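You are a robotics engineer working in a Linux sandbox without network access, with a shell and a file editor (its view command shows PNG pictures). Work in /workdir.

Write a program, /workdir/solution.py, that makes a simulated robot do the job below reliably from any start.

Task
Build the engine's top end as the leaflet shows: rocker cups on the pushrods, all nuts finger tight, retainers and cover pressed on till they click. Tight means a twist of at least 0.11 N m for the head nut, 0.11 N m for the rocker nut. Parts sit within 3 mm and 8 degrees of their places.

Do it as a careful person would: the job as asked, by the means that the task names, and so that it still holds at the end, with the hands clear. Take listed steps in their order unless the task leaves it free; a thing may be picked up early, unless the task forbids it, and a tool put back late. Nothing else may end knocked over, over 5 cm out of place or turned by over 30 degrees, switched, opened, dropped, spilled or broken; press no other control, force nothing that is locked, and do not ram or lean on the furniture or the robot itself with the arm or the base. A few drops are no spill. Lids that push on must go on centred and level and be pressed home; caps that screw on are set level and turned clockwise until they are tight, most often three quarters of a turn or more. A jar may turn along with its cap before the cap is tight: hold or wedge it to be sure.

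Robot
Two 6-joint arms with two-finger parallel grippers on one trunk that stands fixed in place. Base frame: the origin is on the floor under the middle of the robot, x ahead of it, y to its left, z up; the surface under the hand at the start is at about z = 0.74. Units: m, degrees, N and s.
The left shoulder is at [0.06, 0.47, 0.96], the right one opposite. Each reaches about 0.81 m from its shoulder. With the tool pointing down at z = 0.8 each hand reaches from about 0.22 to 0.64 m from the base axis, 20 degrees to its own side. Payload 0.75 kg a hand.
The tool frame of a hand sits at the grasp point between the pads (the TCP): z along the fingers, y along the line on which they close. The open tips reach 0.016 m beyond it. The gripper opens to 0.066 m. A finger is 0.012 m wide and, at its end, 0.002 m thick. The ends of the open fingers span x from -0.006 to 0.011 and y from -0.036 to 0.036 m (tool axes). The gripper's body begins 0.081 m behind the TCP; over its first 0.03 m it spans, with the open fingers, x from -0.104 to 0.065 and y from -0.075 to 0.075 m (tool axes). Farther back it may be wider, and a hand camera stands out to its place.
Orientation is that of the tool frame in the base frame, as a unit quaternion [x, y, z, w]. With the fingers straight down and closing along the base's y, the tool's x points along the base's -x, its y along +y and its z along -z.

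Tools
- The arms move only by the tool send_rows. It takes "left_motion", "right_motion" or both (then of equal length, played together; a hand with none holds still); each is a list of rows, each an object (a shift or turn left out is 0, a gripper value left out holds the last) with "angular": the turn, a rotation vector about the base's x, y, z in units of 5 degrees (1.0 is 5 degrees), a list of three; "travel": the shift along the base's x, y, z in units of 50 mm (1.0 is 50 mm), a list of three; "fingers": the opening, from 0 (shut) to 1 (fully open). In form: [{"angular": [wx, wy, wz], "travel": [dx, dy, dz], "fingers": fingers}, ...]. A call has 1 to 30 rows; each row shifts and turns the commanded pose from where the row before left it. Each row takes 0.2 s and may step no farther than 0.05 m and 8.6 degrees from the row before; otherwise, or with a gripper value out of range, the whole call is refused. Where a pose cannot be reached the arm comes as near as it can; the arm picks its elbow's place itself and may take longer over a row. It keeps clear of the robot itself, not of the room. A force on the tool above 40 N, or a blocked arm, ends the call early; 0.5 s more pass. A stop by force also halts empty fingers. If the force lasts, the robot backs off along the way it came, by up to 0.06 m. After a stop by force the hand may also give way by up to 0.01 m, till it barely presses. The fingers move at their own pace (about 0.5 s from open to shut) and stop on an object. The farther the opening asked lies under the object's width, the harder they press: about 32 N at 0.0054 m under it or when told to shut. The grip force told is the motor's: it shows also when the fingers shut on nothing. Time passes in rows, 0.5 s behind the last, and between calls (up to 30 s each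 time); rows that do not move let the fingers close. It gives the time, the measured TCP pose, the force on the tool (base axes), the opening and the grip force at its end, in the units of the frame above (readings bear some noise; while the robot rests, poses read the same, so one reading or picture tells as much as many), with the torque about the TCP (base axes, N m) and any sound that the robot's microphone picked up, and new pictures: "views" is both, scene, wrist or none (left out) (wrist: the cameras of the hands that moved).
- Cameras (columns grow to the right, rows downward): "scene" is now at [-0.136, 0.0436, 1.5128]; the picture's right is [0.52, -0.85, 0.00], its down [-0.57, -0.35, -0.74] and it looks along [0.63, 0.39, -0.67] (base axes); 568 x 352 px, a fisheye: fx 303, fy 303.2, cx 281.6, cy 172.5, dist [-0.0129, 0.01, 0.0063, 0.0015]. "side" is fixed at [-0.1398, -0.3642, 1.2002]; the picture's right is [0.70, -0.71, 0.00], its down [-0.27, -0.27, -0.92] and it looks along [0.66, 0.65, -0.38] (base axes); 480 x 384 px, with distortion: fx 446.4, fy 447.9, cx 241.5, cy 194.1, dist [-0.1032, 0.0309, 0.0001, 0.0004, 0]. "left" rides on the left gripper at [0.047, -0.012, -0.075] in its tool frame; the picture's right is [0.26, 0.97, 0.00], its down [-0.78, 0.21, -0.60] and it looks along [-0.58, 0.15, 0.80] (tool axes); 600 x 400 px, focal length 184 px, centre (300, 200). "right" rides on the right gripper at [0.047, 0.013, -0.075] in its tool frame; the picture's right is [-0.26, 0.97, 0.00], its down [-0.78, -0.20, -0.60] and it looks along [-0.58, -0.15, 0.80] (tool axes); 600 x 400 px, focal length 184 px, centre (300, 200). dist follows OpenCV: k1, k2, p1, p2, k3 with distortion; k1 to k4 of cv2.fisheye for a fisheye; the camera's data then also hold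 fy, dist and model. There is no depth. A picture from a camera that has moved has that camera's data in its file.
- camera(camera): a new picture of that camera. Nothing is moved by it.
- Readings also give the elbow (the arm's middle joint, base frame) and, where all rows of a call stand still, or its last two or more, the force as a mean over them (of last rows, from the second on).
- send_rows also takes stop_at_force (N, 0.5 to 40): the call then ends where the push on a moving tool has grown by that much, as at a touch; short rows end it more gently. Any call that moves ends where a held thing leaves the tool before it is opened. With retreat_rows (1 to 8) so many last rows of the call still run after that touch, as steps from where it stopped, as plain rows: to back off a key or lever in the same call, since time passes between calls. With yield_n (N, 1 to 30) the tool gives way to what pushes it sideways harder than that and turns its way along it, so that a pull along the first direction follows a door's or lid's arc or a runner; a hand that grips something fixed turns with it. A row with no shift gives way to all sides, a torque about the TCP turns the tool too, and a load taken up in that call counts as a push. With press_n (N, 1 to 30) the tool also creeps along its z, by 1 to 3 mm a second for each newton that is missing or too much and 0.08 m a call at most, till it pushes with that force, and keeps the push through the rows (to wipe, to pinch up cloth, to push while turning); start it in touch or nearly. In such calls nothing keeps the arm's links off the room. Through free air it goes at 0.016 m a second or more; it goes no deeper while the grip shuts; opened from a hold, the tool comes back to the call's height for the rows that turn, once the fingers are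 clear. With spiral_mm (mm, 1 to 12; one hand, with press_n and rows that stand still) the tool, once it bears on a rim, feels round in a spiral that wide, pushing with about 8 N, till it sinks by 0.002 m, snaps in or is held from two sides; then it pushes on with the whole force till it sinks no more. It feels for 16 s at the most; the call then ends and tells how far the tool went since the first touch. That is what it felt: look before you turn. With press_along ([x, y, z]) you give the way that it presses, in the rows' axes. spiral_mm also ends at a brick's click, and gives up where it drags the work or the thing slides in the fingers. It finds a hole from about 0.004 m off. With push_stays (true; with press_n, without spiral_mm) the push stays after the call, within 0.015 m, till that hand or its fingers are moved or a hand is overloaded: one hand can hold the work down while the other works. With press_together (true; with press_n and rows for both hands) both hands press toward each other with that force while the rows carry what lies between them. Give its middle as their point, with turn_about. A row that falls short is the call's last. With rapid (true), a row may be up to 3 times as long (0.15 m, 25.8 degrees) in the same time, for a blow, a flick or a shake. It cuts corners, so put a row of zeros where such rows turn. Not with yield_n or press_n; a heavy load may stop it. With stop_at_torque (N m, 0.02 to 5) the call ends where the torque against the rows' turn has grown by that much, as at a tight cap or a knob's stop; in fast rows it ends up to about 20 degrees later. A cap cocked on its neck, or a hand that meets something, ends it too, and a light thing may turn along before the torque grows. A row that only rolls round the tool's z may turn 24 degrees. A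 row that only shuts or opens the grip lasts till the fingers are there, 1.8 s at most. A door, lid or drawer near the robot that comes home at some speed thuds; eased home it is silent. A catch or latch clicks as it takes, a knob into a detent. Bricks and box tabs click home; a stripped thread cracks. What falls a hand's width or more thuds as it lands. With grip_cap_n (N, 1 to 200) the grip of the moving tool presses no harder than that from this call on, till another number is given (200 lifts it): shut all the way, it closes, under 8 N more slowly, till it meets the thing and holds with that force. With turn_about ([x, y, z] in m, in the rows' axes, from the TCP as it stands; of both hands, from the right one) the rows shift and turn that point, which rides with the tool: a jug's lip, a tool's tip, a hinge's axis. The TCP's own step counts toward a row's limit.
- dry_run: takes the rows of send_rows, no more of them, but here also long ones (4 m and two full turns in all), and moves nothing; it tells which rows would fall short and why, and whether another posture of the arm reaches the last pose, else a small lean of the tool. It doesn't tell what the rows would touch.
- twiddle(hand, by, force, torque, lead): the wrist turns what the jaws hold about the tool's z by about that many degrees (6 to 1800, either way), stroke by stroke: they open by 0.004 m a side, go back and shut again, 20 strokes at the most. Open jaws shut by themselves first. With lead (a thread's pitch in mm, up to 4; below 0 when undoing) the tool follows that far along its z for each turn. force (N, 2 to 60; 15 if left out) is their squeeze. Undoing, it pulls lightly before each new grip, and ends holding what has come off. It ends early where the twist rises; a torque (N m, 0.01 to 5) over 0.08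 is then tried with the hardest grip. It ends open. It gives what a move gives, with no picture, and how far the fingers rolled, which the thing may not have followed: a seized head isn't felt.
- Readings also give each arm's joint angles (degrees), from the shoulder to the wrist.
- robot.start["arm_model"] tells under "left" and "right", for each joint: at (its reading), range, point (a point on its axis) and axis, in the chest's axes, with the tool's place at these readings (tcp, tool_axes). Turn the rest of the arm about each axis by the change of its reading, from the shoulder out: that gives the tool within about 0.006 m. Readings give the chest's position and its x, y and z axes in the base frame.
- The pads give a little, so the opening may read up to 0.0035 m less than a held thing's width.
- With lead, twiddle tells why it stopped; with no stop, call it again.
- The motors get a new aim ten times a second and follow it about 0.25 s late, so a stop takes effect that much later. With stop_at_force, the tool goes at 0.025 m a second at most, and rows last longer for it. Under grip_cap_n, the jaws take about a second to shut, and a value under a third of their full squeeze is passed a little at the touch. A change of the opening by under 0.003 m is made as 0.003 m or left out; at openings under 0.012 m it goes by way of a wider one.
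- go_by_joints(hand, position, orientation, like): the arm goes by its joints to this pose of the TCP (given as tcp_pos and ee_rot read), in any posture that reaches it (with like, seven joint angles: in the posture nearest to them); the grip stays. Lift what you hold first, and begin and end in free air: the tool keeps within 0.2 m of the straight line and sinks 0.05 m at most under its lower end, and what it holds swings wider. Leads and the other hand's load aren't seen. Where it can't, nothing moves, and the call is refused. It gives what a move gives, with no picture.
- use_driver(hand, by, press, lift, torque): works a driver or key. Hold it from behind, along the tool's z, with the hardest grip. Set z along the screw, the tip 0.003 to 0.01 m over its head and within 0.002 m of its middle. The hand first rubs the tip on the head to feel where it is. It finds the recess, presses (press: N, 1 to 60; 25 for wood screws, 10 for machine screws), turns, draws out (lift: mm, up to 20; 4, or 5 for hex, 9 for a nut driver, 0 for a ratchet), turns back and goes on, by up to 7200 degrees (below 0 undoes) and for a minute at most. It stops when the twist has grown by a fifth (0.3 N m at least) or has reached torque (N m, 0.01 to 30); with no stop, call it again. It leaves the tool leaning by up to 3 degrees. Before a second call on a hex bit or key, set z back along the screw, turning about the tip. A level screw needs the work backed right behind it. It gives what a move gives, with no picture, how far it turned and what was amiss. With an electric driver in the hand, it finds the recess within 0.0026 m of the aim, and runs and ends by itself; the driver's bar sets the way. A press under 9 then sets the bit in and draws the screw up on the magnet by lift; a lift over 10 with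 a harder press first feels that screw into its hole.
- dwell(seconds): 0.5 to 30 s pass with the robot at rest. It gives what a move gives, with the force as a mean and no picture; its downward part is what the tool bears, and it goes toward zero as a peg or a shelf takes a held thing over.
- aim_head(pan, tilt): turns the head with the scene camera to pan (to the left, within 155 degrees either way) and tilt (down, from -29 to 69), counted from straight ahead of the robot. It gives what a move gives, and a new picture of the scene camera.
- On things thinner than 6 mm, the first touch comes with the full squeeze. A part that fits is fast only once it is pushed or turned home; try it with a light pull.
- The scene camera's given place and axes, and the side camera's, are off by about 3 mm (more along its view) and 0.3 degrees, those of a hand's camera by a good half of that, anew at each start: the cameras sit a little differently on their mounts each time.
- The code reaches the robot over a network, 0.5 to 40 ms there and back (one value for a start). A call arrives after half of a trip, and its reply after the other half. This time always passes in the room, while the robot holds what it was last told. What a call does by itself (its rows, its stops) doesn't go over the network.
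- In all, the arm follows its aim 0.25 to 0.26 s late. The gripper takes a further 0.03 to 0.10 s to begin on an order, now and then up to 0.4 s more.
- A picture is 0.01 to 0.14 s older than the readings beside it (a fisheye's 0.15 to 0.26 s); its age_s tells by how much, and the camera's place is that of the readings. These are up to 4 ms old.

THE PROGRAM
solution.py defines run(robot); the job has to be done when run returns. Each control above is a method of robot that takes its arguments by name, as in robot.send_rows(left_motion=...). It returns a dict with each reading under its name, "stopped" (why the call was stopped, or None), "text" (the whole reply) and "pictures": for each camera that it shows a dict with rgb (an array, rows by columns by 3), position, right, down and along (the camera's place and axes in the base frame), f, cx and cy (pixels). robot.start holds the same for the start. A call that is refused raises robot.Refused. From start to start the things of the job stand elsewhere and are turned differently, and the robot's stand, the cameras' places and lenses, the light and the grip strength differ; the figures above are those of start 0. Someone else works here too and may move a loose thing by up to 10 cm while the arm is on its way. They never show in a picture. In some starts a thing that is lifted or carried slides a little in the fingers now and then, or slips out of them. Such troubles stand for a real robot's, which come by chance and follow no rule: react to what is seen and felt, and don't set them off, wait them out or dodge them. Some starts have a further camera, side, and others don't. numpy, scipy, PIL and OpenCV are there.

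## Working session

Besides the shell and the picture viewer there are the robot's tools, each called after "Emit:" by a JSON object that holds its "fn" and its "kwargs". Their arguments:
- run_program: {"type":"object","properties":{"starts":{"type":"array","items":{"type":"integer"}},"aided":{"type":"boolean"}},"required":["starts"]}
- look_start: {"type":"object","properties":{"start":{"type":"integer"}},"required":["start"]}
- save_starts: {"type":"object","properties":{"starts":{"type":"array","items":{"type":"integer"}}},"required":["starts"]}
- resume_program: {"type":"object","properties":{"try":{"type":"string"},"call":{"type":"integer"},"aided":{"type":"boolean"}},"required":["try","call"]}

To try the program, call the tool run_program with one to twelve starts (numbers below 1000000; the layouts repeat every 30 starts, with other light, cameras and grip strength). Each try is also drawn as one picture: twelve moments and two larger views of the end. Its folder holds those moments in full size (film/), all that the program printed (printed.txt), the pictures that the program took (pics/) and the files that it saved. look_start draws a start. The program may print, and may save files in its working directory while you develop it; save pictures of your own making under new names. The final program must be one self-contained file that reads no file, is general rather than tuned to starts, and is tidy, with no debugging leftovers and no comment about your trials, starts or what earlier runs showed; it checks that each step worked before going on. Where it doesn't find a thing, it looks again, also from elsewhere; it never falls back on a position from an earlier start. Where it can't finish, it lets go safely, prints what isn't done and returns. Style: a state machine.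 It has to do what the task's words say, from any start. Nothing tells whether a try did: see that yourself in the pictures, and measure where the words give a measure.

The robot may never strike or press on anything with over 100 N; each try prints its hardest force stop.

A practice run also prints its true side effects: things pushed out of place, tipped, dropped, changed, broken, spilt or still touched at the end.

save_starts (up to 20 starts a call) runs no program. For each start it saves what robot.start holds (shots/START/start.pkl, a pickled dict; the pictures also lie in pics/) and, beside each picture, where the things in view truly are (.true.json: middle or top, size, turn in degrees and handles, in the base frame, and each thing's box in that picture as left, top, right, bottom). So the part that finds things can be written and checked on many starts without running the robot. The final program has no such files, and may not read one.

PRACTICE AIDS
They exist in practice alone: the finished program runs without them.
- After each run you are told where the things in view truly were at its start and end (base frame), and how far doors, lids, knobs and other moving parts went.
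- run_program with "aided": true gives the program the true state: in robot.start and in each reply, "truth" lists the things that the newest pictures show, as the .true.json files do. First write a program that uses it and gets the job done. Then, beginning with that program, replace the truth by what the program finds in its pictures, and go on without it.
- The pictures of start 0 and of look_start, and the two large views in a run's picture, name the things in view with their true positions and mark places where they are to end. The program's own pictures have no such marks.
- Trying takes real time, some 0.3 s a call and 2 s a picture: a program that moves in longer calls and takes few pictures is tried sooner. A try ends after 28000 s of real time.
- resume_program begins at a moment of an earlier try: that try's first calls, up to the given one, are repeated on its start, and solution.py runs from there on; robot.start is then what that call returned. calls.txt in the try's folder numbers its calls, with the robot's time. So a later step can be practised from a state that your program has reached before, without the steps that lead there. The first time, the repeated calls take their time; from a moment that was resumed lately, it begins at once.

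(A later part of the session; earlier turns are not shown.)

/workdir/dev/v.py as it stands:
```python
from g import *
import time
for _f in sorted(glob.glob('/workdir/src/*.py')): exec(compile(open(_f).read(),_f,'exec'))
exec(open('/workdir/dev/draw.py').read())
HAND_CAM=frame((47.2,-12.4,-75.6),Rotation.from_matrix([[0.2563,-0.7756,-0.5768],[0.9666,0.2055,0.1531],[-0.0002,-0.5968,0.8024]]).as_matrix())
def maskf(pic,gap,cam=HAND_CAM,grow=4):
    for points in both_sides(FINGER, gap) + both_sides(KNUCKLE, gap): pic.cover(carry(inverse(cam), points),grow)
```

```bash
cd /workdir; cat src/f_world.py src/g_find.py
```

```text
# ------------------------------------------------------------------ where things are, and where the hand truly is

OFFSETS, SAGS, DRIFT, FLANGE, MOUNT = (slice(6 * i, 6 * i + 6) for i in range(5))
DRIFT_SIZE = np.radians([0.08, 0.08, 0.1, 0.2, 0.2, 0.25])
HAND = "hand"


class Thing:
    def __init__(self, kind, pose, parent, slot):
        self.kind = kind
        self.pose = pose          # in its parent's frame
        self.parent = parent      # a thing, HAND, or None for the room
        self.slot = slot          # of its pose's error in the filter
        self.watched = False      # fitted by itself, not as a piece of its parent
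        self.shape = kind.shape
        self.support = None       # in the newest picture; None if it was hardly in view


class World:
    """A Kalman filter over the errors of the arm's readings, the camera's mount and the poses of all things."""

    def __init__(self, chain, start):
        self.chain = chain
        tool = frame(np.array(start["left_tcp_pos"]) * 1000, Rotation.from_quat(start["left_ee_rot"]).as_matrix())
        self.mount = inverse(tool) @ Picture(start["pictures"]["left"]).pose
        self.flange = np.eye(4)
        self.errors = np.zeros(18)
        self.spread = np.diag(np.r_[np.radians([1.2, 0.6, 0.8, 3.5, 2.5, 2.5]), np.radians([0.01, 0.3, 0.3, 0.6, 0.6, 0.01]), DRIFT_SIZE,
                                    0.5, 0.5, 0.5, np.radians([0.3, 0.3, 0.3]), 1, 1, 3, np.radians([0.12, 0.12, 0.12])] ** 2)
        self.things = []
        self.q = chain.rest

    def angle_errors(self, q):
        return self.errors[OFFSETS] + self.errors[SAGS] * self.chain.loads(q) + self.errors[DRIFT]

    def true_angles(self, q):
        return q + self.angle_errors(q)

    def tool(self, q=None):
        return self.chain.pose(self.true_angles(self.q if q is None else q)) @ self.flange

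    def solve(self, pose, q=None):
        """The joint readings at which the tool truly has this pose, or None if there are none."""
        wanted = pose @ inverse(self.flange)
        if norm(wanted[:3, 3] - WRIST * wanted[:3, 2] - self.chain.shoulder) > REACH + 7:
            return None
        q = self.chain.seed(wanted) if q is None else self.true_angles(q)
        for _ in range(20):
            reached, motions = self.chain.forward(q)
            step = np.linalg.solve(motions, difference(wanted, reached))
            q = q + step * min(1.0, 0.4 / (abs(step).max() + 1e-12))
            if abs(step).max() < 1e-4:
                q = q - self.angle_errors(q - self.angle_errors(q))
                inside = (q > self.chain.limits[:, 0] + 0.1).all() and (q < self.chain.limits[:, 1] - 0.1).all()
                return q if inside and q[2] > 18 * DEG else None
        return None

    def arm_is_at(self, q):
        """The part of the arm's error that no model explains fades as the arm moves on, and new error grows."""
        keep = np.ones(len(self.spread))
        keep[DRIFT] = math.exp(-norm((q - self.q) * (1, 1, 1, 0.6, 0.6, 0.4)) / (30 * DEG) - 0.004)
        self.errors[DRIFT] *= keep[DRIFT]
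        self.spread *= np.outer(keep, keep)
        self.spread[DRIFT, DRIFT] += np.diag((1 - keep[DRIFT] ** 2) * DRIFT_SIZE ** 2)
        self.q = q

    def add(self, kind, pose, parent=None):
        size = len(self.spread)
        self.spread = np.pad(self.spread, (0, 6))
        self.things.append(Thing(kind, pose, parent, slice(size, size + 6)))
        return self.things[-1]

    def loosen(self, thing, motions):
        self.spread[thing.slot, thing.slot] += motions @ motions.T

    def put(self, thing, parent, pose, motions):
        """Forgets where a thing was."""
        thing.parent, thing.pose = parent, pose
        self.spread[thing.slot, :] = self.spread[:, thing.slot] = 0
        self.loosen(thing, motions)

    def pose(self, thing):
        if thing is None:
            return np.eye(4)
        return self.tool() if thing == HAND else self.pose(thing.parent) @ thing.pose

    def slopes(self, thing):
        """How each unknown of the filter moves a thing (base frame, about its origin)."""
        if thing is None:
            return np.zeros((6, len(self.spread)))
        if thing != HAND:
            slopes = self.slopes(thing.parent)
            slopes[:, thing.slot] += adjoint(self.pose(thing))
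            return slopes
        pose, motions = self.chain.forward(self.true_angles(self.q))
        slopes = self.slopes(None)
        slopes[:, OFFSETS] = slopes[:, DRIFT] = adjoint(frame(pose[:3, 3])) @ motions
        slopes[:, SAGS] = slopes[:, OFFSETS] * self.chain.loads(self.q)
        slopes[:, FLANGE] = adjoint(pose @ self.flange)
        return slopes

    def hand_over(self, thing, parent):
        """From now on the thing goes with another parent."""
        pose = self.pose(thing)
        change = np.eye(len(self.spread))
        change[thing.slot] = adjoint(inverse(pose)) @ (self.slopes(thing) - self.slopes(parent))
        self.spread = change @ self.spread @ change.T
        thing.parent, thing.pose = parent, inverse(self.pose(parent)) @ pose

    def correct(self, change):
        self.errors += change[:18]
        self.flange, self.mount = moved(self.flange, change[FLANGE]), moved(self.mount, change[MOUNT])
        for thing in self.things:
            thing.pose = moved(thing.pose, change[thing.slot])

    def tell(self, slopes, misses, sigmas):
        """Takes in what is known without a picture: slopes times the unknowns should come to misses."""
        gain = self.spread @ slopes.T @ np.linalg.inv(slopes @ self.spread @ slopes.T + np.diag(np.square(sigmas)))
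        self.correct(gain @ misses)
        self.spread -= gain @ slopes @ self.spread

    def family(self, thing):
        """The shape of a thing with all that is fitted along with it."""
        shape = Shape().add(thing.shape)
        for child in self.things:
            if child.parent is thing and not child.watched:
                shape.add(self.family(child), child.pose)
        return shape

    def camera(self):
        return self.tool() @ self.mount

    def observe(self, picture, thing, shape, screens=(), least=0.45, blur=(0.12, 0.06), count=4):
        """Fits a thing in a picture of the hand's camera, and learns from it if the picture bears it out."""
        pose, camera = self.pose(thing), self.camera()
        slopes = self.slopes(thing) - self.slopes(HAND)
        slopes[:, MOUNT] -= adjoint(camera)
        slopes = adjoint(inverse(pose)) @ slopes
        floor = slack(*blur, inverse(pose) @ self.tool()) if thing is None else slack(*blur)
        motions = np.linalg.cholesky(slopes @ self.spread @ slopes.T + floor @ floor.T)
        fit = picture.fit(shape, inverse(camera) @ pose, motions, screens, count)
        if fit.support > least:
            gain = self.spread @ slopes.T @ np.linalg.inv(motions).T
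            self.correct(gain @ fit.offset)
            self.spread -= gain @ (np.eye(6) - fit.spread) @ gain.T
            self.spread = (self.spread + self.spread.T) / 2
        return fit

    def mask_fingers(self, picture, gap):
        for points in both_sides(FINGER, gap) + both_sides(KNUCKLE, gap):
            picture.cover(carry(inverse(self.mount), points), 1)

    def study(self, picture, gap):
        """Fits all watched things in a picture of the hand's camera, the best seen first."""
        self.mask_fingers(picture, gap)
        shapes = {thing: self.family(thing) for thing in self.things if thing.watched}

        def screens(thing):
            back = inverse(self.camera())
            return [(shape, back @ self.pose(other)) for other, shape in shapes.items() if other is not thing]

        back = inverse(self.camera())
        lengths = {thing: np.minimum(picture.outline(shape, back @ self.pose(thing), screens(thing))[2], 4).sum()
                   for thing, shape in shapes.items()}
        for thing in sorted(shapes, key=lambda t: -lengths[t]):
            wanted = lengths[thing] > (150 if thing.kind.tints else 25)
            thing.support = self.observe(picture, thing, shapes[thing], screens(thing)).support if wanted else None
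# ------------------------------------------------------------------ finding the big things from afar

WORK_AREA = np.mgrid[120:860:8.0, -350:950:8.0, TABLE:TABLE + 1].reshape(3, -1).T


def table_places(picture, camera, tints):
    """The places of the work area that lie within the outline of the table's top."""
    green = sample(tints["table"], picture.project(carry(inverse(camera), WORK_AREA))[:, None])[:, 0] > 0.6
    grid = green.reshape(len(np.unique(WORK_AREA[:, 0])), -1).astype(np.uint8)
    grid = cv2.morphologyEx(grid, cv2.MORPH_OPEN, np.ones((4, 4), np.uint8))
    if not grid.any():
        return WORK_AREA
    cv2.fillConvexPoly(grid, cv2.convexHull(cv2.findNonZero(grid)), 1)
    return WORK_AREA[cv2.erode(grid, np.ones((5, 5), np.uint8)).ravel() > 0]


def colour_peaks(picture, camera, tints, kind, places, count):
    """The places, out of a list, round which the picture shows the colours of a kind of thing."""
    back, score = inverse(camera), np.zeros(len(places))
    for name, points, weight in kind.tints:
        where = picture.project(carry(back, places[:, None] + points + kind.rest * UP))
        score += weight * sample(tints[name] * picture.free, where).mean(1)
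    peaks = []
    while len(peaks) < count and score.max() > 0.2:
        peaks.append((places[score.argmax()] + kind.rest * UP, score.max()))
        score[norm(places - places[score.argmax()], axis=1) < 45] = 0
    return peaks


def find_from_afar(picture, camera, tints, kind, shape, screens, places):
    """The pose of a big thing that stands somewhere on the table, and how well the picture bears it out."""
    back, best = inverse(camera), (None, 0.0)
    centred = Shape().add(shape, flat(*-kind.at[:2] * (kind is TRAY)))
    peaks = colour_peaks(picture, camera, tints, kind, places, 3)
    for place, score in peaks:
        if score < 0.7 * peaks[0][1]:
            break
        size = np.ptp(shape.edges[:, :2], axis=0).max()
        yaws = np.arange(-120 * DEG, -60 * DEG, 0.03) if kind is LEAFLET else np.arange(0, kind.period, 14 / size)
        for _, pose in picture.sweep(centred, camera, frame(place), 150 if kind is LEAFLET else 0.1 * size + 12, 3 + size / 150, yaws)[:6]:
            fit = picture.fit(centred, back @ pose, slack((3, 3, 1), (0, 0, 3)), screens, 1)
            if fit.support > best[1]:
                pose = camera @ fit.pose @ flat(*-kind.at[:2] * (kind is TRAY))
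                best = flat(*pose[:2, 3], TABLE + kind.rest, heading(pose)), fit.support
    return best


def find_nearby(world, picture, thing, around, span):
    """The pose of a thing that stands upright somewhere round a place, and how well the hand's picture bears it out."""
    kind, camera, room = thing.kind, world.camera(), Room(world, [thing])
    back, screens = inverse(camera), []
    for other in world.things:
        if other is not thing and other.kind is not LEAFLET:
            screens.append((other.shape, back @ world.pose(other)))
            if not other.kind.tints:
                picture.cover(carry(screens[-1][1], other.kind.skin), 1)
    size = np.ptp(kind.skin[:, :2], axis=0).max()
    yaws = np.arange(0, kind.period, min(7 / size, 0.35)) if kind.period else [0.0]
    if kind.tints:
        yaws = [yaw for yaw in yaws if abs(wrap(yaw, kind.period)) < 50 * DEG]
    tile, found = 20 + size / 8, []
    for dx, dy in np.mgrid[-span:span + tile:2 * tile, -span:span + tile:2 * tile].reshape(2, -1).T:
        for level in (TABLE + kind.rest, TABLE + TRAY.rest)[:1 if kind.tints else 2]:
            guess = flat(around[0, 3] + dx, around[1, 3] + dy, level, heading(around))
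            if math.hypot(dx, dy) < span + tile and (guess[:3, 3] - camera[:3, 3]) @ camera[:3, 2] > 40:
                found += picture.sweep(kind.shape, camera, guess, tile, 1.3 + size / 80, yaws)[:2]
    best = (None, 0.0)
    for _, pose in sorted(found, key=lambda f: -f[0])[:25]:
        fit = picture.fit(kind.shape, back @ pose, slack((1.5, 1.5, 0.3), (0, 0, 4)), screens, 1)
        whole = np.minimum(picture.outline(kind.shape, fit.pose, anywhere=True)[2], 4).sum()
        pose, score = camera @ fit.pose, fit.support * min(1.0, fit.length / (0.6 * whole + 1))
        if score > best[1] and (kind.tints or room.stands_free(kind, pose)):
            best = pose, score
    return best
```

```bash
cd /workdir; cat src/h_hand.py src/i_survey.py
```

```text
# ------------------------------------------------------------------ moving the hand among the things


class Trouble(Exception):
    """A step did not work out."""


class Room:
    """All that the hand may run into."""

    def __init__(self, world, without=()):
        self.items = [(thing.kind.shape, inverse(world.pose(thing)), norm(thing.kind.skin, axis=1).max())
                      for thing in world.things if thing.parent != HAND and thing not in without]

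    def clearance(self, points, sizes=0.0, enough=30.0):
        sizes = np.broadcast_to(sizes, len(points))
        least = min(enough, (points[:, 2] - TABLE - sizes).min())
        for shape, back, radius in self.items:
            local = carry(back, points)
            near = norm(local, axis=1) - sizes < radius + least
            if near.any():
                least = min(least, (shape.distance(local[near]) - sizes[near]).min())
        return least

    def stands_free(self, kind, pose):
        """Whether a thing at pose rests on something and runs into nothing."""
        return self.clearance(carry(pose, kind.skin)) > -2.5 and self.clearance(pose[None, :3, 3]) < 2.5


class Hand:
    """The left hand: it goes to true poses, and looks."""

    def __init__(self, robot):
        self.robot = robot
        self.arm = Arm(robot)
        self.world = World(self.arm.chain, robot.start)
        self.picture = None

    @property
    def held(self):
        return next((thing for thing in self.world.things if thing.parent == HAND), None)

    def bear(self, weight):
        """A change of the payload bends the arm in a way that the readings do not show."""
        change = weight - self.arm.stiction.payload
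        self.world.spread[OFFSETS, OFFSETS] += np.diag(np.radians([0.005, 0.03, 0.03, 0.06, 0.06, 0.02]) * change) ** 2
        self.arm.stiction.payload = weight

    def note(self, look):
        """Takes in the arm's newest reply."""
        self.world.arm_is_at(self.arm.q)
        if look:
            data = self.arm.reply.get("pictures", {}).get("left") or self.robot.camera(camera="left")["pictures"]["left"]
            self.picture = Picture(data)
            self.world.study(self.picture, self.arm.gap)

    def follow(self, path, opening=None, look=False, free=True):
        done = self.arm.follow(path, opening, look, free)
        self.note(look)
        return done

    def fingers(self, opening, look=False, **options):
        self.arm.fingers(opening, look, **options)
        self.note(look)

    def straight_path(self, start, goal, q, step):
        change = difference(goal, start)
        count = int(max(norm(change[:3]) / step, norm(change[3:]) / (6 * DEG))) + 1
        path = []
        for share in np.arange(1, count + 1) / count:
            q = self.world.solve(nudged(start, share * change), q)
            if q is None:
                return None
            path.append(q)
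        return path

    def line(self, goal, step=8.0, point=(0, 0, TIP), still=0.7, **options):
        """Goes straight to goal. Wrist joints that would turn by less than `still` degrees stay at rest, since they
        move in jerks; the arm's big joints then bring the given point of the tool to its place."""
        world, now = self.world, self.arm.q
        path = self.straight_path(world.tool(), goal, now, step)
        if path is None:
            raise Trouble("a pose is out of reach")
        resting = abs(path[-1] - now) < np.radians([0, 0, 0, still, still, still])
        for q in path:
            wanted = carry(world.tool(q), point)
            q[resting] = now[resting]
            for _ in range(2):
                pose, motions = world.chain.forward(world.true_angles(q))
                place = carry(pose @ world.flange, point)
                slope = motions[:3, :3] + np.cross(motions[3:, :3].T, place - pose[:3, 3]).T
                q[:3] += np.linalg.solve(slope.T @ slope + 25 * np.eye(3), slope.T @ (wanted - place))
        path = np.array(path)
        idle = abs(path - now).max(0) < 0.025 * DEG
        path[:, idle] = now[idle]
        return self.follow(path, **options)

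    def drawn_in(self, pose):
        """The pose, drawn toward the shoulder as far as it takes to reach it."""
        away = pose[:3, 3] - WRIST * pose[:3, 2] - self.world.chain.shoulder
        allowed = math.sqrt(max((REACH - 16) ** 2 - away[2] ** 2, 0))
        return frame(pose[:3, 3] - unit(away * (1, 1, 0)) * max(0.0, norm(away[:2]) - allowed), pose[:3, :3])

    def body(self, gaps):
        points, sizes = (np.concatenate(part) for part in zip(*[hand_points(gap) for gap in gaps]))
        if self.held:
            skin = carry(self.held.pose, self.held.kind.skin)
            points, sizes = np.r_[points, skin], np.r_[sizes, np.zeros(len(skin))]
        return points, sizes

    def travel(self, goal, opening=None, look=True):
        """Goes to goal over everything: up, across and down, no higher than it has to."""
        world, room = self.world, Room(self.world)
        start, first, last = world.tool(), self.arm.q, world.solve(goal)
        if last is None:
            raise Trouble("a pose is out of reach")
        points, sizes = self.body([self.arm.gap] if opening is None else np.linspace(self.arm.gap, opening, 3))

        def clearance(q):
            return room.clearance(carry(world.tool(q), points), sizes)

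        ends, best = (clearance(first), clearance(last)), (-1e9, None)
        low, high = sorted((start[2, 3], goal[2, 3]))
        for level in [low] + list(np.arange(high, max(high, TABLE + 340) + 1, 20)):
            corners = [first]
            for pose, q in ((start, first), (goal, last)):
                corners.append(world.solve(self.drawn_in(raised(pose, level - pose[2, 3])), q) if level > pose[2, 3] + 1 else q)
            if any(q is None for q in corners):
                continue
            path, way = self.timed(corners + [last])
            wanted = np.minimum(18, np.minimum(ends[0] - 1.5 + 0.25 * way, ends[1] - 1.5 + 0.25 * (way[-1] - way)))
            spare = min(clearance(q) - need for q, need in zip(path, wanted))
            if spare > best[0]:
                best = spare, path
            if spare > 0:
                break
        if best[0] < -12:
            raise Trouble("there is no free way")
        if not self.follow(best[1], opening, look):
            raise Trouble("the arm was stopped on its way")

    def timed(self, corners):
        """Rows through a list of joint angles, slow at the corners; and the way covered at each row."""
        path, way = [], [0.0]
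        for a, b in zip(corners, corners[1:]):
            change = difference(self.world.chain.pose(b), self.world.chain.pose(a))
            length = max(norm(change[:3]), 4.0 * abs(b - a).max() / DEG)
            if length > 0.5:
                count = int(length / 24 + 2.2)
                shares = (1 - np.cos(np.arange(1, count + 1) * math.pi / count)) / 2
                path += [a + share * (b - a) for share in shares]
                way += list(way[-1] + shares * length)
        return (path, np.array(way[1:])) if path else ([corners[-1]], np.zeros(1))
# ------------------------------------------------------------------ the first look round

RIGHT_REST = (300.0, -400.0, 1060.0)
LOOKOUT = frame((290, 500, 1080), pointing(0))


class Survey:
    """Finds the kit with the head's camera, and then gauges the arm against it with the hand's camera."""

    def __init__(self, robot, hand):
        self.robot, self.hand, self.world = robot, hand, hand.world

    def clear_view(self):
        start, arm = self.robot.start, self.hand.arm
        shift = np.array(RIGHT_REST) - np.array(start["right_tcp_pos"]) * 1000
        count = int(norm(shift) / 30) + 1
        rise = [{"travel": [0, 0, max(shift[2], 0) / 200]}] * 4
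        shift[2] = min(shift[2], 0)
        arm.take(self.robot.send_rows(right_motion=rise + [{"travel": (shift / count / 50).tolist()}] * count, views="none"))
        arm.fix_aim()
        self.hand.note(False)
        self.hand.follow(self.hand.timed([arm.q, self.world.solve(LOOKOUT)])[0], OPEN)

    def scene(self, pan=28.0, tilt=48.0):
        picture = Picture(self.robot.aim_head(pan=pan, tilt=tilt)["pictures"]["scene"])
        tints = picture.tints(carry(inverse(picture.pose), WORK_AREA[abs(WORK_AREA[:, :2] - (450, 350)).max(1) < 220]))
        return picture, tints, table_places(picture, picture.pose, tints)

    def find_kit(self):
        world, kit = self.world, {}
        for kind in (BLOCK, TRAY, GASKET, COVER, LEAFLET, CYLINDER_HEAD):
            kit[kind] = [world.add(kind, np.eye(4))]
        for kind, places in TRAY_PLACES.items():
            kit[kind] = [world.add(kind, flat(x, y), kit[TRAY][0]) for x, y in places]
        missing, found = [kit[kind][0] for kind in kit if kind.tints], []
        for pan, tilt in ((28, 48), (40, 52), (15, 44)):
            picture, tints, places = self.scene(pan, tilt)
            for thing in list(missing):
                for other in found:
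                    picture.cover(carry(inverse(picture.pose) @ other.pose, other.kind.skin), 1)
                pose, support = find_from_afar(picture, picture.pose, tints, thing.kind, world.family(thing), (), places)
                if support > 0.3:
                    world.put(thing, None, pose, slack((6, 6, 1), (0.1, 0.1, 1.5)))
                    thing.watched = thing.kind is not LEAFLET
                    found.append(thing)
                    missing.remove(thing)
            if not missing:
                return kit
        for thing in missing:
            if thing.kind is not LEAFLET:
                raise Trouble(f"the {thing.kind.name} is nowhere to be seen")
            world.things.remove(thing)
        return kit

    def gauge_camera(self):
        """Sees where the fingers are in the hand's picture."""
        world = self.world
        picture = Picture(self.robot.camera(camera="left")["pictures"]["left"])
        world.observe(picture, HAND, finger_shape(self.hand.arm.gap), least=0.3)

    def gauge_arm(self, kit):
        world, hand = self.world, self.hand
        block, tray = world.pose(kit[BLOCK][0])[:3, 3], carry(world.pose(kit[TRAY][0]), (0, 60, 0))
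        hand.travel(frame((block[0] - 30, block[1], TABLE + 300), pointing(0)), look=False)
        picture = Picture(self.robot.camera(camera="left")["pictures"]["left"])
        world.mask_fingers(picture, hand.arm.gap)
        everything = Shape()
        for thing in world.things:
            if thing.watched:
                everything.add(world.family(thing), world.pose(thing))
        world.observe(picture, None, everything, least=0.25, blur=(4, 0.5), count=10)
        world.study(picture, hand.arm.gap)
        for (x, y, _), height, yaw, tilt in ((block, 230, -70, 5), (tray, 170, -40, 20), (block, 200, 50, 15), (block, 170, 0, 0)):
            goal = hand.drawn_in(frame((x, y, TABLE + height), pointing(yaw * DEG, tilt * DEG)))
            if world.solve(goal) is not None:
                hand.travel(goal)
```

```bash
cd /workdir; cat src/j_plan.py src/k_work.py; cat dev/h.py
```

```text
# ------------------------------------------------------------------ choosing grips

HOVER = 40.0


def grip_pose(kind, pose, axes, rake=0.0):
    """The tool's pose for taking a thing at pose; with rake, the thing lies that far off the middle of the fingers."""
    tool = frame(carry(pose, kind.at) - axes @ (kind.pinch + (0, rake, 0)), axes)
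    lowest = carry(tool, np.concatenate(both_sides(TIP_CORNERS, kind.width + 2 * abs(rake))))[:, 2].min()
    return raised(tool, pose[2, 3] + kind.low - lowest)


def reach(world, tool):
    return norm(tool[:3, 3] - WRIST * tool[:3, 2] - world.chain.shoulder)


def stance_cost(world, room, tool, opening, rise):
    """How awkward it is to come down by `rise` to this pose of the tool; None if it cannot be done."""
    if max(reach(world, tool), reach(world, raised(tool, rise))) > REACH + 8:
        return None
    q, above = world.solve(tool), world.solve(raised(tool, rise))
    if q is None or above is None or min(q[2], above[2]) < 30 * DEG or abs(q[4]) < 10 * DEG:
        return None
    points, sizes = hand_points(opening)
    clear = [room.clearance(carry(raised(tool, height), points), sizes, 10) for height in (0, 6, 18)]
    if min(clear) < -1.5:
        return None
    return (3 * max(0.0, 1 - min(clear)) + 0.4 * max(0.0, 7 - min(clear[1:])) + (q[5] / (80 * DEG)) ** 2
            + (q[3] / (50 * DEG)) ** 2 + max(0.0, 45 - q[2] / DEG) / 10)


class Grip:
    def __init__(self, thing, yaw, tilt, roll, rake):
        self.kind, self.yaw, self.tilt, self.roll, self.rake = thing.kind, yaw, tilt, roll, rake
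        self.opening = min(OPEN, thing.kind.width + thing.kind.spare + 2 * abs(rake))

    def tool(self, pose):
        """Round things are gripped at a yaw in the room, all others at a yaw of their own."""
        yaw = self.yaw + (heading(pose) if self.kind.closings else 0.0)
        return grip_pose(self.kind, pose, pointing(yaw, self.tilt, self.roll), self.rake)


def choose_grip(world, thing, tilts, target=None, rise=HOVER):
    """The handiest grip on a thing; if a target is given, the same grip must serve there too."""
    kind, pose, room = thing.kind, world.pose(thing), Room(world, [thing])
    yaws = np.radians([c - 90 for c in kind.closings] if kind.closings else range(-180, 180, 12))
    best = (math.inf, None)
    for rake, roll in ((0, 0), (9, 0), (-9, 0), (18, 0), (-18, 0), (18, 8), (-18, -8), (18, -8), (-18, 8)):
        for tilt in tilts:
            for yaw in yaws:
                cost = abs(tilt - kind.tilt) / 8 + abs(rake) / 3 + abs(roll)
                grip = Grip(thing, yaw, tilt * DEG, roll * DEG, rake)
                stances = [grip.tool(pose)] + ([] if target is None else [target @ inverse(pose) @ grip.tool(pose)])
                for tool, opening in zip(stances, (grip.opening, kind.width + 8)):
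                    more = stance_cost(world, room, tool, opening, rise) if cost < best[0] else None
                    cost = math.inf if more is None else cost + more
                if cost < best[0]:
                    best = cost, grip
        if kind is not ROCKER:
            break
    return best[1]
# ------------------------------------------------------------------ the work


class Job:
    """One part and its seat, given in the frame of the thing that it goes on."""

    def __init__(self, thing, base, seat, entry, drop=0.0):
        self.thing, self.kind, self.base, self.seat = thing, thing.kind, base, seat
        self.entry = entry    # how far over its seat the part first meets what guides it
        self.drop = drop      # how far over its seat it is let go
        self.yaw = 0.0


def list_jobs(kit):
    block, head = kit[BLOCK][0], kit[CYLINDER_HEAD][0]
    steps = [(DOWEL, block, DOWEL_HOLES, -8.0, 8.0, 0.0),
             (GASKET, block, [(0, 0)], 0.0, STUD, 4.5),
             (CYLINDER_HEAD, block, [(0, 0)], 2.0, STUD - 2, 0.0),
             (HEAD_NUT, block, STUDS, HEAD + 2, STUD - HEAD - 2, 0.0),
             (SPRING, head, VALVES, HEAD + 5.9, 31.8, 0.0),
             (RETAINER, head, VALVES, HEAD + 27.9, 9.8, 0.0),
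             (PUSHROD, head, PUSHROD_HOLES, -37.0, HEAD + 42.9, 0.0),
             (ROCKER, head, ROCKER_STUDS, HEAD + 39.0, 18.4, 0.0),
             (ROCKER_NUT, head, ROCKER_STUDS, HEAD + 51.0, 6.4, 0.0),
             (COVER, head, [(0, 0)], HEAD, 70.0, 0.0)]
    return [Job(thing, base, flat(x, y, z), entry, drop)
            for kind, base, places, z, entry, drop in steps for thing, (x, y) in zip(kit[kind], places)]


class Builder:
    def __init__(self, robot):
        self.robot = robot
        self.hand = Hand(robot)
        self.world = self.hand.world
        self.jobs = []

    def survey(self):
        survey = Survey(self.robot, self.hand)
        survey.clear_view()
        self.kit = survey.find_kit()
        survey.gauge_camera()
        survey.gauge_arm(self.kit)
        self.jobs = list_jobs(self.kit)

    def seat(self, job):
        return self.world.pose(job.base) @ job.seat

    def pick(self, job):
        hand, world, thing, kind = self.hand, self.world, job.thing, job.kind
        if not thing.watched:
            thing.watched = True
            world.loosen(thing, slack((0.7, 0.7, 0.1), (0.2, 0.2, 1)))
        rise = 50 if kind is PUSHROD else 30
        target = raised(self.seat(job), job.drop) if kind.period == 2 * math.pi else None
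        grip = self.grip = choose_grip(world, thing, range(0, 52, 4), target, rise)
        if grip is None:
            raise Trouble(f"there is no way to grip the {kind.name}")
        hand.travel(raised(grip.tool(world.pose(thing)), rise + kind.height - kind.low), grip.opening)
        if (thing.support or 0) < 0.35:
            pose, score = find_nearby(world, hand.picture, thing, world.pose(thing), 105)
            print("search", score)
            if score < 0.45:
                raise Trouble("lost")
            world.put(thing, thing.parent, inverse(world.pose(thing.parent)) @ pose, slack((2, 2, 0.2), (0.2, 0.2, 6)))
            return self.pick(job)
        hand.line(raised(grip.tool(world.pose(thing)), kind.height - kind.low + 5), look=True)
        hand.line(grip.tool(world.pose(thing)), 4, look=True)
        hand.fingers(0, grip_cap_n=kind.force)
        world.hand_over(thing, HAND)
        self.settle_in_hand(thing)
        hand.bear(kind.weight)
        hand.line(raised(world.tool(), rise), 5, look=True)

    def settle_in_hand(self, thing):
        """The shutting pads draw the part to their middle and square it up."""
        world, kind = self.world, thing.kind
        middle = thing.pose @ flat(*kind.at[:2], min(kind.low + 5, kind.height))
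        about = frame(inverse(thing.pose)[:3, :3] @ (middle[:3, 3] - thing.pose[:3, 3]), thing.pose[:3, :3].T)
        world.loosen(thing, slack((0.4, 5, 0.4), (5, 1.0, 5 if kind.period else 0.1), about))
        for _ in range(2):
            axes, slopes, misses = thing.pose[:3, :3], [], []
            spot = about[:3, 3]
            slopes.append(np.r_[axes[1], np.cross(spot, axes[1])])
            misses.append(-carry(thing.pose, spot)[1])
            ways = [UP] + ([np.cross(UP, min((spin(c * DEG * UP)[:, 0] for c in kind.closings), key=lambda v: v @ axes[1]))] if kind.closings else [])
            for way in ways:
                slopes.append(np.r_[0, 0, 0, np.cross(way, axes[1])])
                misses.append(-axes[1] @ way)
            rows = np.zeros((len(slopes), len(world.spread)))
            rows[:, thing.slot] = slopes
            world.tell(rows, np.array(misses), [0.25, 0.7 * DEG, 0.7 * DEG][:len(slopes)])

    def aim(self, job, height, shift=(0, 0)):
        return self.seat(job) @ flat(*shift, height, job.yaw) @ inverse(job.thing.pose)

    def offset(self, job):
        return inverse(self.seat(job)) @ self.world.pose(job.thing)

    def carry(self, job):
        hand, world, kind = self.hand, self.world, job.kind
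        room, best = Room(world), (math.inf, None)
        for job.yaw in np.arange(0, 2 * math.pi, kind.period if kind.period and kind.period > 2 else 10 * DEG):
            cost = stance_cost(world, room, self.aim(job, job.drop), kind.width + 8, job.entry + 10)
            if cost is not None and cost < best[0]:
                best = cost, job.yaw
        if best[1] is None:
            raise Trouble(f"the hand does not fit where the {kind.name} goes")
        job.yaw = best[1]
        hand.travel(self.aim(job, job.entry + 22))
        hand.line(self.aim(job, job.entry + 6), 5, look=True)
"""Development harness: logging, checkpoints."""
from v import *
from rec import *
import v as _v, io
np.set_printoptions(suppress=True,linewidth=200,precision=2)
KINDS={k.name:k for k in vars(_v).values() if isinstance(k,Kind)}
class P(pickle.Pickler):
    def persistent_id(s,o):
        if isinstance(o,Kind): return 'k'+o.name
        if isinstance(o,(Rec,Play)): return 'robot'
        if isinstance(o,Picture): return 'none'
        if isinstance(o,Shape):
            for k in KINDS.values():
                if k.shape is o: return 's'+k.name
        if isinstance(o,np.ndarray) and o.ndim==3 and o.dtype==np.uint8: return 'none'
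def save(b,tag=''):
    with open('ck_%04d_%.2f.pkl'%(b.robot.n,b.hand.arm.reply['t']),'wb') as f: P(f).dump((b,b.robot.n))
    print('== ck',b.robot.n,tag)
def restore(path,robot):
    class U(pickle.Unpickler):
        def persistent_load(s,i): return robot if i=='robot' else None if i=='none' else KINDS[i[1:]] if i[0]=='k' else KINDS[i[1:]].shape
    b,robot.n=U(open(path,'rb')).load();return b
def begin(robot):
    robot=Rec(robot)
    if robot.start['t']>1:
        c=glob.glob('/workdir/runs/*/ck_*.pkl');c=[f for f in c if abs(float(f.split('_')[-1][:-4])-robot.start['t'])<1.0]
        for f in sorted(c,reverse=True):
            b=restore(f,robot)
            if np.abs(np.array(b.hand.arm.reply['left_joint angles'])-robot.start['left_joint angles']).max()<0.25: print('resumed',f);robot.base=robot.n;robot._put('resumed',{},f);return b
        raise SystemExit('no checkpoint')
    return Builder(robot)
def pose6(p): return '%s %s'%(p[:3,3].round(1),(spin_vector(p[:3,:3])/DEG).round(1))
def state(hand):
    w=hand.world;a=hand.arm;r=a.reply
    return 'F%s gap %.1f/%.0fN'%(np.array(r['left_ft_force']).round(0),a.gap,r['left_grasp_force'])
def sups(w): return ' '.join('%s:%.2f'%(t.kind.name.replace(' ','')[:7],t.support) for t in w.things if t.watched and t.support is not None)
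def extra(r):
    keep=[l for l in r['text'].split('\n') if not re.match(r'(t|left joints allow.*|right_mean force|left_\w+( angles)?|right_\w+( angles)?|chest \w+|head pan, tilt|truth)\s*:',l)]
    return ' | '.join(keep)[:400]
import re
def wrap_method(cls,name):
    f=getattr(cls,name)
    def g(s,*a,**k):
        r=f(s,*a,**k);w=s.world
        e=''
        if a and isinstance(a[0],np.ndarray) and a[0].shape==(4,4):
            d=difference(w.tool(),a[0]);e='err %s %s'%((carry(w.tool(),(0,0,TIP))-carry(a[0],(0,0,TIP))).round(1),(d[3:]/DEG).round(1))
        look=k.get('look',name=='travel')
        print(' ',s.robot.n,'t%.0f'%s.arm.reply['t'],name,e,state(s),sups(w) if look else '',('held '+pose6(s.held.pose)) if s.held and look else '',extra(s.arm.reply))
        return r
    setattr(cls,name,g)
for n in('line','travel','fingers'): wrap_method(Hand,n)
_study=World.study
def study(s,pic,gap):
    _study(s,pic,gap)
    if DRAW[0]:
        back=inverse(s.camera());sh={t:s.family(t) for t in s.things if t.watched}
        items=[(sh[t],back@s.pose(t),[(sh[o],back@s.pose(o)) for o in sh if o is not t]) for t in sh]
        uv=[pic.project(carry(it[1],pic.outline(*it)[0])) for it in items]
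        pickle.dump((uv,[t.kind.name for t in sh],cv2.imencode('.png',pic.rgb[:,:,::-1])[1]),open('ov_%04d.pkl'%DRAW[0].n,'wb'))
DRAW=[None]
World.study=study
```

```bash
cd /workdir; for f in dev/x3.py dev/x4.py dev/x6.py dev/x7.py dev/x8.py dev/x9.py dev/x10.py dev/x11.py dev/v.py dev/rec.py dev/ov.py dev/t9.py; do echo "### $f"; cat $f; done; ls runs | tail -40; ls shots | head -50
```

```text
### dev/x3.py
from h import *
def off(b,job,tag=''): o=b.offset(job);print('   OFF',tag,pose6(o));return o[:3,3]
def special(b,name,look=True,**k):
    arm=b.hand.arm;arm.take(getattr(b.robot,name)(**k));arm.lose_aim();b.hand.note(look);print(' ',b.robot.n,'t%.0f'%arm.reply['t'],name,state(b.hand),arm.reply['left_ft_torque'],arm.reply['stopped'],sups(b.world),extra(arm.reply))
def insert(b,job,goal=None):
    hand=b.hand;goal=job.drop if goal is None else goal
    o=off(b,job)
    for h in (4.5,3.5,2.5):
        if norm(o[:2])<0.6 and h<4: break
        hand.line(b.aim(job,job.entry+h),3,look=True);o=off(b,job,h)
    h=job.entry
    while h>goal:
        h=max(goal-1,h-(4 if h==job.entry else 9))
        hand.line(b.aim(job,h),3,look=True,free=False);o=off(b,job,h)
        if o[2]>max(h,goal)+2:
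            special(b,'send_rows',left_motion=[{}]*5,press_n=8,spiral_mm=3,press_along=[0,0,-1],views='wrist');o=off(b,job,'spiral');h=min(h,o[2])
def release(b,job):
    hand=b.hand;w=b.world;arm=hand.arm
    hand.fingers(job.kind.width+10,look=False)
    w.hand_over(job.thing,job.base);w.put(job.thing,job.base,job.seat@flat(yaw=job.yaw),slack(1,1))
    hand.line(raised(w.tool(),30),look=True);off(b,job,'after')
    if not arm.aim_known: arm.fix_aim();hand.note(False)
def run(robot):
    b=begin(robot);DRAW[0]=b.robot;hand=b.hand;w=b.world;arm=hand.arm
    b.jobs=list_jobs(b.kit)
    for j in b.jobs[:2]: j.thing.watched=False;w.put(j.thing,j.base,j.seat,slack(.1,.1))
    for job in b.jobs[2:4]:
        b.pick(job);print('grip',b.grip.yaw/DEG,b.grip.tilt/DEG);save(b,'picked');b.carry(job);save(b,'carried')
        insert(b,job);release(b,job);save(b,'done')
### dev/x4.py
from h import *
def tau(b):
    arm=b.hand.arm;r=arm.reply;J=arm.chain.forward(arm.q)[1];F=np.array(r.get('left_mean force') or r['left_ft_force'])
    return J[:3].T@F/1000+J[3:].T@np.array(r['left_ft_torque'])
def G(w,weight=8.7):
    q=w.q;sh=w.chain.shoulder;T=w.chain.pose(q);u=unit((T[:3,3]-WRIST*T[:3,2]-sh)*(1,1,0))
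    xe=305.9*math.sin(q[1]+11.3*DEG);xw=(T[:3,3]-WRIST*T[:3,2]-sh)@u;xt=(T[:3,3]-sh)@u
    g=9.8e-3*(0.8*.6*xe+.79*(.67*xe+.33*xw)+.32*(.15*xe+.85*xw)+1.15*(.7*xw+.3*xt))
    return g,g+weight*xt/1000
def go(b,aim,n=6):
    arm=b.hand.arm;ok=arm.send(arm.rows([aim])+[{}]*n);b.hand.note(False)
    print(b.robot.n,'q',(arm.q/DEG),'lead %.2f'%((aim-arm.q)/DEG)[1],'tau %.1f'%tau(b)[1],'G %.2f %.2f'%G(b.world),arm.reply['stopped'] or '')
    return ok
def run(robot):
    b=begin(robot);hand=b.hand;w=b.world;arm=hand.arm
    hand.line(raised(w.tool(),80))
    for r,amp,per in ((550,1.2,2),(550,2,2),(550,2,4),(550,3,4),(590,2,2),(590,3,4)):
        a=28*DEG
        hand.line(frame((60+r*math.cos(a),470+r*math.sin(a),900),pointing(a,28*DEG)));print('r',r,amp,per,arm.q/DEG)
        aim=arm.aim.copy();aim[1]=arm.q[1]-6*DEG;go(b,aim,2)
        for k in range(2):
            aims=[]
            for i in range(8):
                x=arm.aim.copy();x[1]=arm.q[1]-(6+i*.2)*DEG;x[2]=aim[2]+amp*DEG*(1 if i%per<per/2 else -1)*(i<7);aims.append(x)
            arm.send(arm.rows(aims));hand.note(False);print('   ',arm.q/DEG,arm.reply['stopped'])
    hand.note(True);print(sups(w))
### dev/x6.py
from x3 import *
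def release(b,job,extra=8):
    hand=b.hand;w=b.world;arm=hand.arm
    w.hand_over(job.thing,job.base);w.loosen(job.thing,slack((.7,.7,1.5),2))
    hand.fingers(job.kind.width+extra,look=True);off(b,job,'open')
    tip=carry(w.tool(),(0,0,TIP))[2];top=b.seat(job)[2,3]+job.kind.height
    hand.line(raised(w.tool(),top-tip+25),look=True);off(b,job,'after')
    if not arm.aim_known: arm.fix_aim();hand.note(False)
def run(robot):
    b=begin(robot);DRAW[0]=b.robot;hand=b.hand;w=b.world;arm=hand.arm
    b.jobs[4].thing.watched=False
    hand.line(raised(w.tool(),50));arm.fix_aim();hand.note(True)
    for job in b.jobs[8:10]:
        b.pick(job);print('grip',b.grip.yaw/DEG,b.grip.tilt/DEG);b.carry(job)
        insert(b,job);release(b,job);save(b,'done')
    for job in b.jobs[10:11]:
        b.pick(job);print('grip',b.grip.yaw/DEG,b.grip.tilt/DEG);b.carry(job)
        for h in (4.5,3,1,-2,-5,-8): hand.line(b.aim(job,job.entry+h),3,look=True,free=h>2);off(b,job,h)
        save(b,'on')
        for f in (5,10,15,20,25):
            special(b,'send_rows',left_motion=[{}]*8,press_n=f,press_along=[0,0,-1],views='wrist');off(b,job,f)
        release(b,job);save(b,'done')
### dev/x7.py
from x6 import *
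def run(robot):
    b=begin(robot);DRAW[0]=b.robot;hand=b.hand;w=b.world;arm=hand.arm
    def settle(j): w.put(j.thing,j.base,j.seat@flat(yaw=j.yaw),slack(.3,.3));j.thing.watched=False
    for j in b.jobs[8:11]: settle(j)
    for job in b.jobs[11:12]:
        b.pick(job);print('grip',b.grip.yaw/DEG,b.grip.tilt/DEG);b.carry(job)
        for h in (4.5,3,-2,-8): hand.line(b.aim(job,job.entry+h),3,look=True,free=h>2);off(b,job,h)
        for f in (15,17,19,21,25):
            special(b,'send_rows',left_motion=[{}]*8,press_n=f,press_along=[0,0,-1],views='wrist');off(b,job,f)
        release(b,job);settle(job);save(b,'done')
    for job in b.jobs[12:14]:
        b.pick(job);print('grip',b.grip.yaw/DEG,b.grip.tilt/DEG);save(b,'picked');b.carry(job)
        insert(b,job);release(b,job);save(b,'done')
### dev/x8.py
from x6 import *
def run(robot):
    b=begin(robot);DRAW[0]=b.robot;hand=b.hand;w=b.world;arm=hand.arm
    def settle(j): w.put(j.thing,j.base,j.seat@flat(yaw=j.yaw),slack(.3,.3));j.thing.watched=False
    for j,n in zip(b.jobs[12:14],list_jobs(b.kit)[12:14]): j.seat=n.seat;settle(j)
    job=b.jobs[11];th=job.thing;RETAINER.low=3.5;th.watched=True;w.put(th,job.base,job.seat@flat(z=1.5),slack(.5,.5))
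    g=choose_grip(w,th,[0]);hand.travel(raised(g.tool(w.pose(th)),30),g.opening)
    for h in (10,0,0): hand.line(raised(g.tool(w.pose(th)),h),4,look=True)
    hand.fingers(0,look=True);w.hand_over(th,HAND);print(pose6(th.pose));off(b,job)
    for f in (15,19,23,27):
        special(b,'send_rows',left_motion=[{}]*8,press_n=f,press_along=[0,0,-1],views='wrist');off(b,job,f)
    release(b,job);settle(job);save(b,'done')
    for job in b.jobs[14:16]:
        b.pick(job);print('grip',b.grip.yaw/DEG,b.grip.tilt/DEG);save(b,'picked');b.carry(job)
        insert(b,job);release(b,job);save(b,'done')
### dev/x9.py
from x6 import *
def run(robot):
    b=begin(robot);DRAW[0]=b.robot;hand=b.hand;w=b.world;arm=hand.arm
    def settle(j): w.put(j.thing,j.base,j.seat@flat(yaw=j.yaw),slack(.3,.3));j.thing.watched=False
    for j,n in zip(b.jobs[14:],list_jobs(b.kit)[14:]): j.seat=n.seat;j.entry=n.entry
    for j in b.jobs[14:16]: settle(j)
    for job in b.jobs[16:18]:
        b.pick(job);print('grip',b.grip.yaw/DEG,b.grip.tilt/DEG,arm.q/DEG);save(b,'picked');b.carry(job)
        for h in (4.5,3,1,-2,-4): hand.line(b.aim(job,job.entry+h),3,look=True,free=h>2);off(b,job,h)
        save(b,'on');print(arm.q/DEG);z=job.entry-1
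        if lean(inverse(w.tool())@frame(axes=pointing(0)))>5*DEG: hand.fingers(24);w.put(job.thing,job.base,job.seat@flat(z=z),slack((.1,.1,1.5),(.3,.3,20)));hand.line(raised(w.tool(),30),look=True);off(b,job);save(b);continue
        for by in (720,720,720,720):
            special(b,'twiddle',look=False,hand='left',by=by,lead=1.0,torque=0.2);print(arm.q/DEG)
            z=max(0,z-by/360*1.0);stop=arm.reply['stopped']
            w.put(job.thing,job.base,job.seat@flat(z=z),slack((.1,.1,1.5),(.3,.3,20)));hand.note(True);z=off(b,job,sups(w))[2]
            if stop: break
        hand.line(raised(w.tool(),30),look=True);arm.fix_aim();hand.note(False);off(b,job);save(b)
### dev/x10.py
from x6 import *
def run(robot):
    b=begin(robot);DRAW[0]=b.robot;hand=b.hand;w=b.world;arm=hand.arm
    def settle(j): w.put(j.thing,j.base,j.seat@flat(yaw=j.yaw),slack(.3,.3));j.thing.watched=False
    for job in b.jobs[16:18]:
        th=job.thing;g=choose_grip(w,th,[0]);hand.travel(raised(g.tool(w.pose(th)),30),g.opening)
        for h in (14,0,0): hand.line(raised(g.tool(w.pose(th)),h),4,look=True)
        print(pose6(inverse(w.tool())@w.pose(th)),arm.q/DEG);z=6.8
        for by in (1440,720,720,720):
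            special(b,'twiddle',look=False,hand='left',by=by,lead=1.0,torque=0.2);print(arm.q/DEG)
            z=max(0,z-by/360*1.0);stop=arm.reply['stopped']
            w.put(job.thing,job.base,job.seat@flat(z=z),slack((.1,.1,1.5),(.3,.3,20)));hand.note(True);z=off(b,job,sups(w))[2];print(pose6(inverse(w.tool())@w.pose(th)))
            if stop: break
        hand.line(raised(w.tool(),30),look=True);arm.fix_aim();hand.note(False);off(b,job);save(b)
    job=b.jobs[18]
    b.pick(job);print('grip',b.grip.yaw/DEG,b.grip.tilt/DEG);save(b,'picked');b.carry(job);save(b,'carried')
### dev/x11.py
from x6 import *
def run(robot):
    b=begin(robot);DRAW[0]=b.robot;hand=b.hand;w=b.world;arm=hand.arm
    job=b.jobs[18]
    for h in (72,60,45,30,18,12,10,7,4,1,-2): hand.line(b.aim(job,h),4,look=True,free=h>10);off(b,job,h)
    for f in (10,15,20,25,30):
        special(b,'send_rows',left_motion=[{}]*8,press_n=f,press_along=[0,0,-1],views='wrist');off(b,job,f)
        if 'heard' in arm.reply['text']: break
    release(b,job,14);save(b)
    c=w.pose(job.thing)[:3,3]
    for yaw,t,d in ((0,30,110),(-60,35,110),(50,35,110),(0,0,40)):
        hand.travel(frame((c[0]-d*math.cos(yaw*DEG),c[1]-d*math.sin(yaw*DEG),c[2]+(120 if t==0 else 70)),pointing(yaw*DEG,t*DEG)),66);off(b,job)
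### dev/v.py
from g import *
import time
for _f in sorted(glob.glob('/workdir/src/*.py')): exec(compile(open(_f).read(),_f,'exec'))
exec(open('/workdir/dev/draw.py').read())
HAND_CAM=frame((47.2,-12.4,-75.6),Rotation.from_matrix([[0.2563,-0.7756,-0.5768],[0.9666,0.2055,0.1531],[-0.0002,-0.5968,0.8024]]).as_matrix())
def maskf(pic,gap,cam=HAND_CAM,grow=4):
    for points in both_sides(FINGER, gap) + both_sides(KNUCKLE, gap): pic.cover(carry(inverse(cam), points),grow)
### dev/rec.py
"""Development only: records calls, so that a try can be gone through again offline."""
import pickle,os,time,traceback,glob,json,cv2,numpy as np
class Rec:
    def __init__(s,robot):
        s._r=robot;s.start=robot.start;s.Refused=robot.Refused;s.n=0;s._f=open('calls.pkl','wb');s._put('start',{},robot.start)
    def _put(s,name,kw,r):
        if isinstance(r,dict):
            r=dict(r);r['pictures']={k:{**p,'rgb':cv2.imencode('.png',np.asarray(p['rgb']),[cv2.IMWRITE_PNG_COMPRESSION,1])[1]} for k,p in (r.get('pictures') or {}).items()}
        pickle.dump((name,kw,r),s._f);s._f.flush()
    def __getattr__(s,name):
        def call(**kw):
            s.n+=1
            try: r=getattr(s._r,name)(**kw)
            except s.Refused as e: s._put(name,kw,str(e));raise
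            s._put(name,kw,r);s.last=r;return r
        return call
def read(d,pics=True):
    out=[];f=open(d+'/calls.pkl','rb')
    while True:
        try: c=pickle.load(f)
        except EOFError: return out
        out.append(c)
def unpack(r):
    return {**r,'pictures':{k:{**p,'rgb':cv2.imdecode(p['rgb'],1)} for k,p in r['pictures'].items()}}
class End(BaseException): pass
class Play:
    class Refused(Exception): pass
    def __init__(s,d,upto=10**9): s.c=read(d);s.start=unpack(s.c[0][2]);s.n=0;s.upto=upto
    def __getattr__(s,name):
        def call(**kw):
            s.n+=1
            if s.n>=len(s.c) or s.n>s.upto: raise End
            nm,k,r=s.c[s.n]
            if nm!=name: print('DIVERGED',s.n,nm,name);raise End
            if isinstance(r,str): raise s.Refused(r)
            s.last=unpack(r);return s.last
        return call
### dev/ov.py
"""ov.py run 'n n n' [box x0,y0,x1,y1] [scale] [cols] [raw]"""
import sys,pickle,cv2,numpy as np,glob
from mont import mont
d=glob.glob('/workdir/runs/'+sys.argv[1]+'*')[0];ns=sys.argv[2].split()
have=sorted(int(f[-8:-4]) for f in glob.glob(d+'/ov_*.pkl'))
N=[]
for n in ns:
    if '-' in n: a,b=map(int,n.split('-'));N+=[h for h in have if a<=h<=b]
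    elif int(n) in have: N.append(int(n))
box=np.array([int(x) for x in (sys.argv[3] if len(sys.argv)>3 and sys.argv[3]!='all' else '0,0,600,400').split(',')]);s=float(sys.argv[4]) if len(sys.argv)>4 else 1;cols=int(sys.argv[5]) if len(sys.argv)>5 else 3
ims=[]
for n in N:
    uv,names,png=pickle.load(open(d+'/ov_%04d.pkl'%n,'rb'));im=cv2.imdecode(png,1)
    im=(255*(im/255.)**.8).astype(np.uint8)
    c=cv2.resize(im[box[1]:box[3],box[0]:box[2]],None,fx=s,fy=s,interpolation=cv2.INTER_CUBIC)
    if len(sys.argv)<=6:
      for k,U in enumerate(uv):
        for u in U: cv2.circle(c,tuple((((np.clip(u,-999,999)-box[:2]+.5)*s-.5)*8).astype(int)),5 if s<2 else 8,[(0,0,255),(0,255,0),(255,255,0),(255,0,255),(0,255,255)][k%5],-1,cv2.LINE_AA,3)
    ims.append(cv2.rotate(c,cv2.ROTATE_180))
mont(ims,cols,'/workdir/tmp/m.png',1,N)
### dev/t9.py
from v import *
from t2 import truth
R=pickle.load(open('../tmp/lay.pkl','rb'))
for s in range(30):
    st=pickle.load(open(f'../shots/{s}/start.pkl','rb'));c=Chain(st);w=World(c,st);o=truth(s)
    B=R[s]['block'] if R[s]['block'][0,3]<600 else flat(455,340,822,-90*DEG)
    blk=w.add(BLOCK,B);tr=w.add(TRAY,o['tray']);kit={}
    kit[GASKET]=[w.add(GASKET,raised(o['gasket'],-2))];kit[CYLINDER_HEAD]=[w.add(CYLINDER_HEAD,raised(o['head'],-31.5))];kit[COVER]=[w.add(COVER,R[s]['cover'])]
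    for k,ps in TRAY_PLACES.items(): kit[k]=[w.add(k,flat(x,y),tr) for x,y in ps]
    line='%2d '%s;t0=time.time()
    for k in(DOWEL,GASKET,CYLINDER_HEAD,HEAD_NUT,SPRING,RETAINER,PUSHROD,ROCKER,ROCKER_NUT,COVER):
        line+=' '+k.name.replace(' ','')[:5]+':'
        for t in kit[k]:
            tg={GASKET:B,CYLINDER_HEAD:raised(B,2),ROCKER:B@flat(21,0,75)}.get(k)
            g=choose_grip(w,t,range(0,52,4),tg,45 if k is PUSHROD else 30)
            line+=' --' if g is None else ' %d'%round(g.tilt/DEG)+('k%d'%g.rake if g.rake else '')+('r%d'%round(g.roll/DEG) if g.roll else '')
            w.things.remove(t)
    print(line,'%.0fs'%(time.time()-t0))
002_start1
004_start0
005_start0
006_start0
007_start15
007_start23
008_start0
009_start0
010_start0
011_start0
012_start0
013_start0
014_start0
015_start0
016_start0
017_start0
018_start0
019_start0
020_start0
021_start0
022_start0
023_start0
024_start1
024_start2
0
1
10
11
12
13
14
15
16
17
18
19
2
20
21
22
23
24
25
26
27
28
29
3
4
5
6
7
8
9
```

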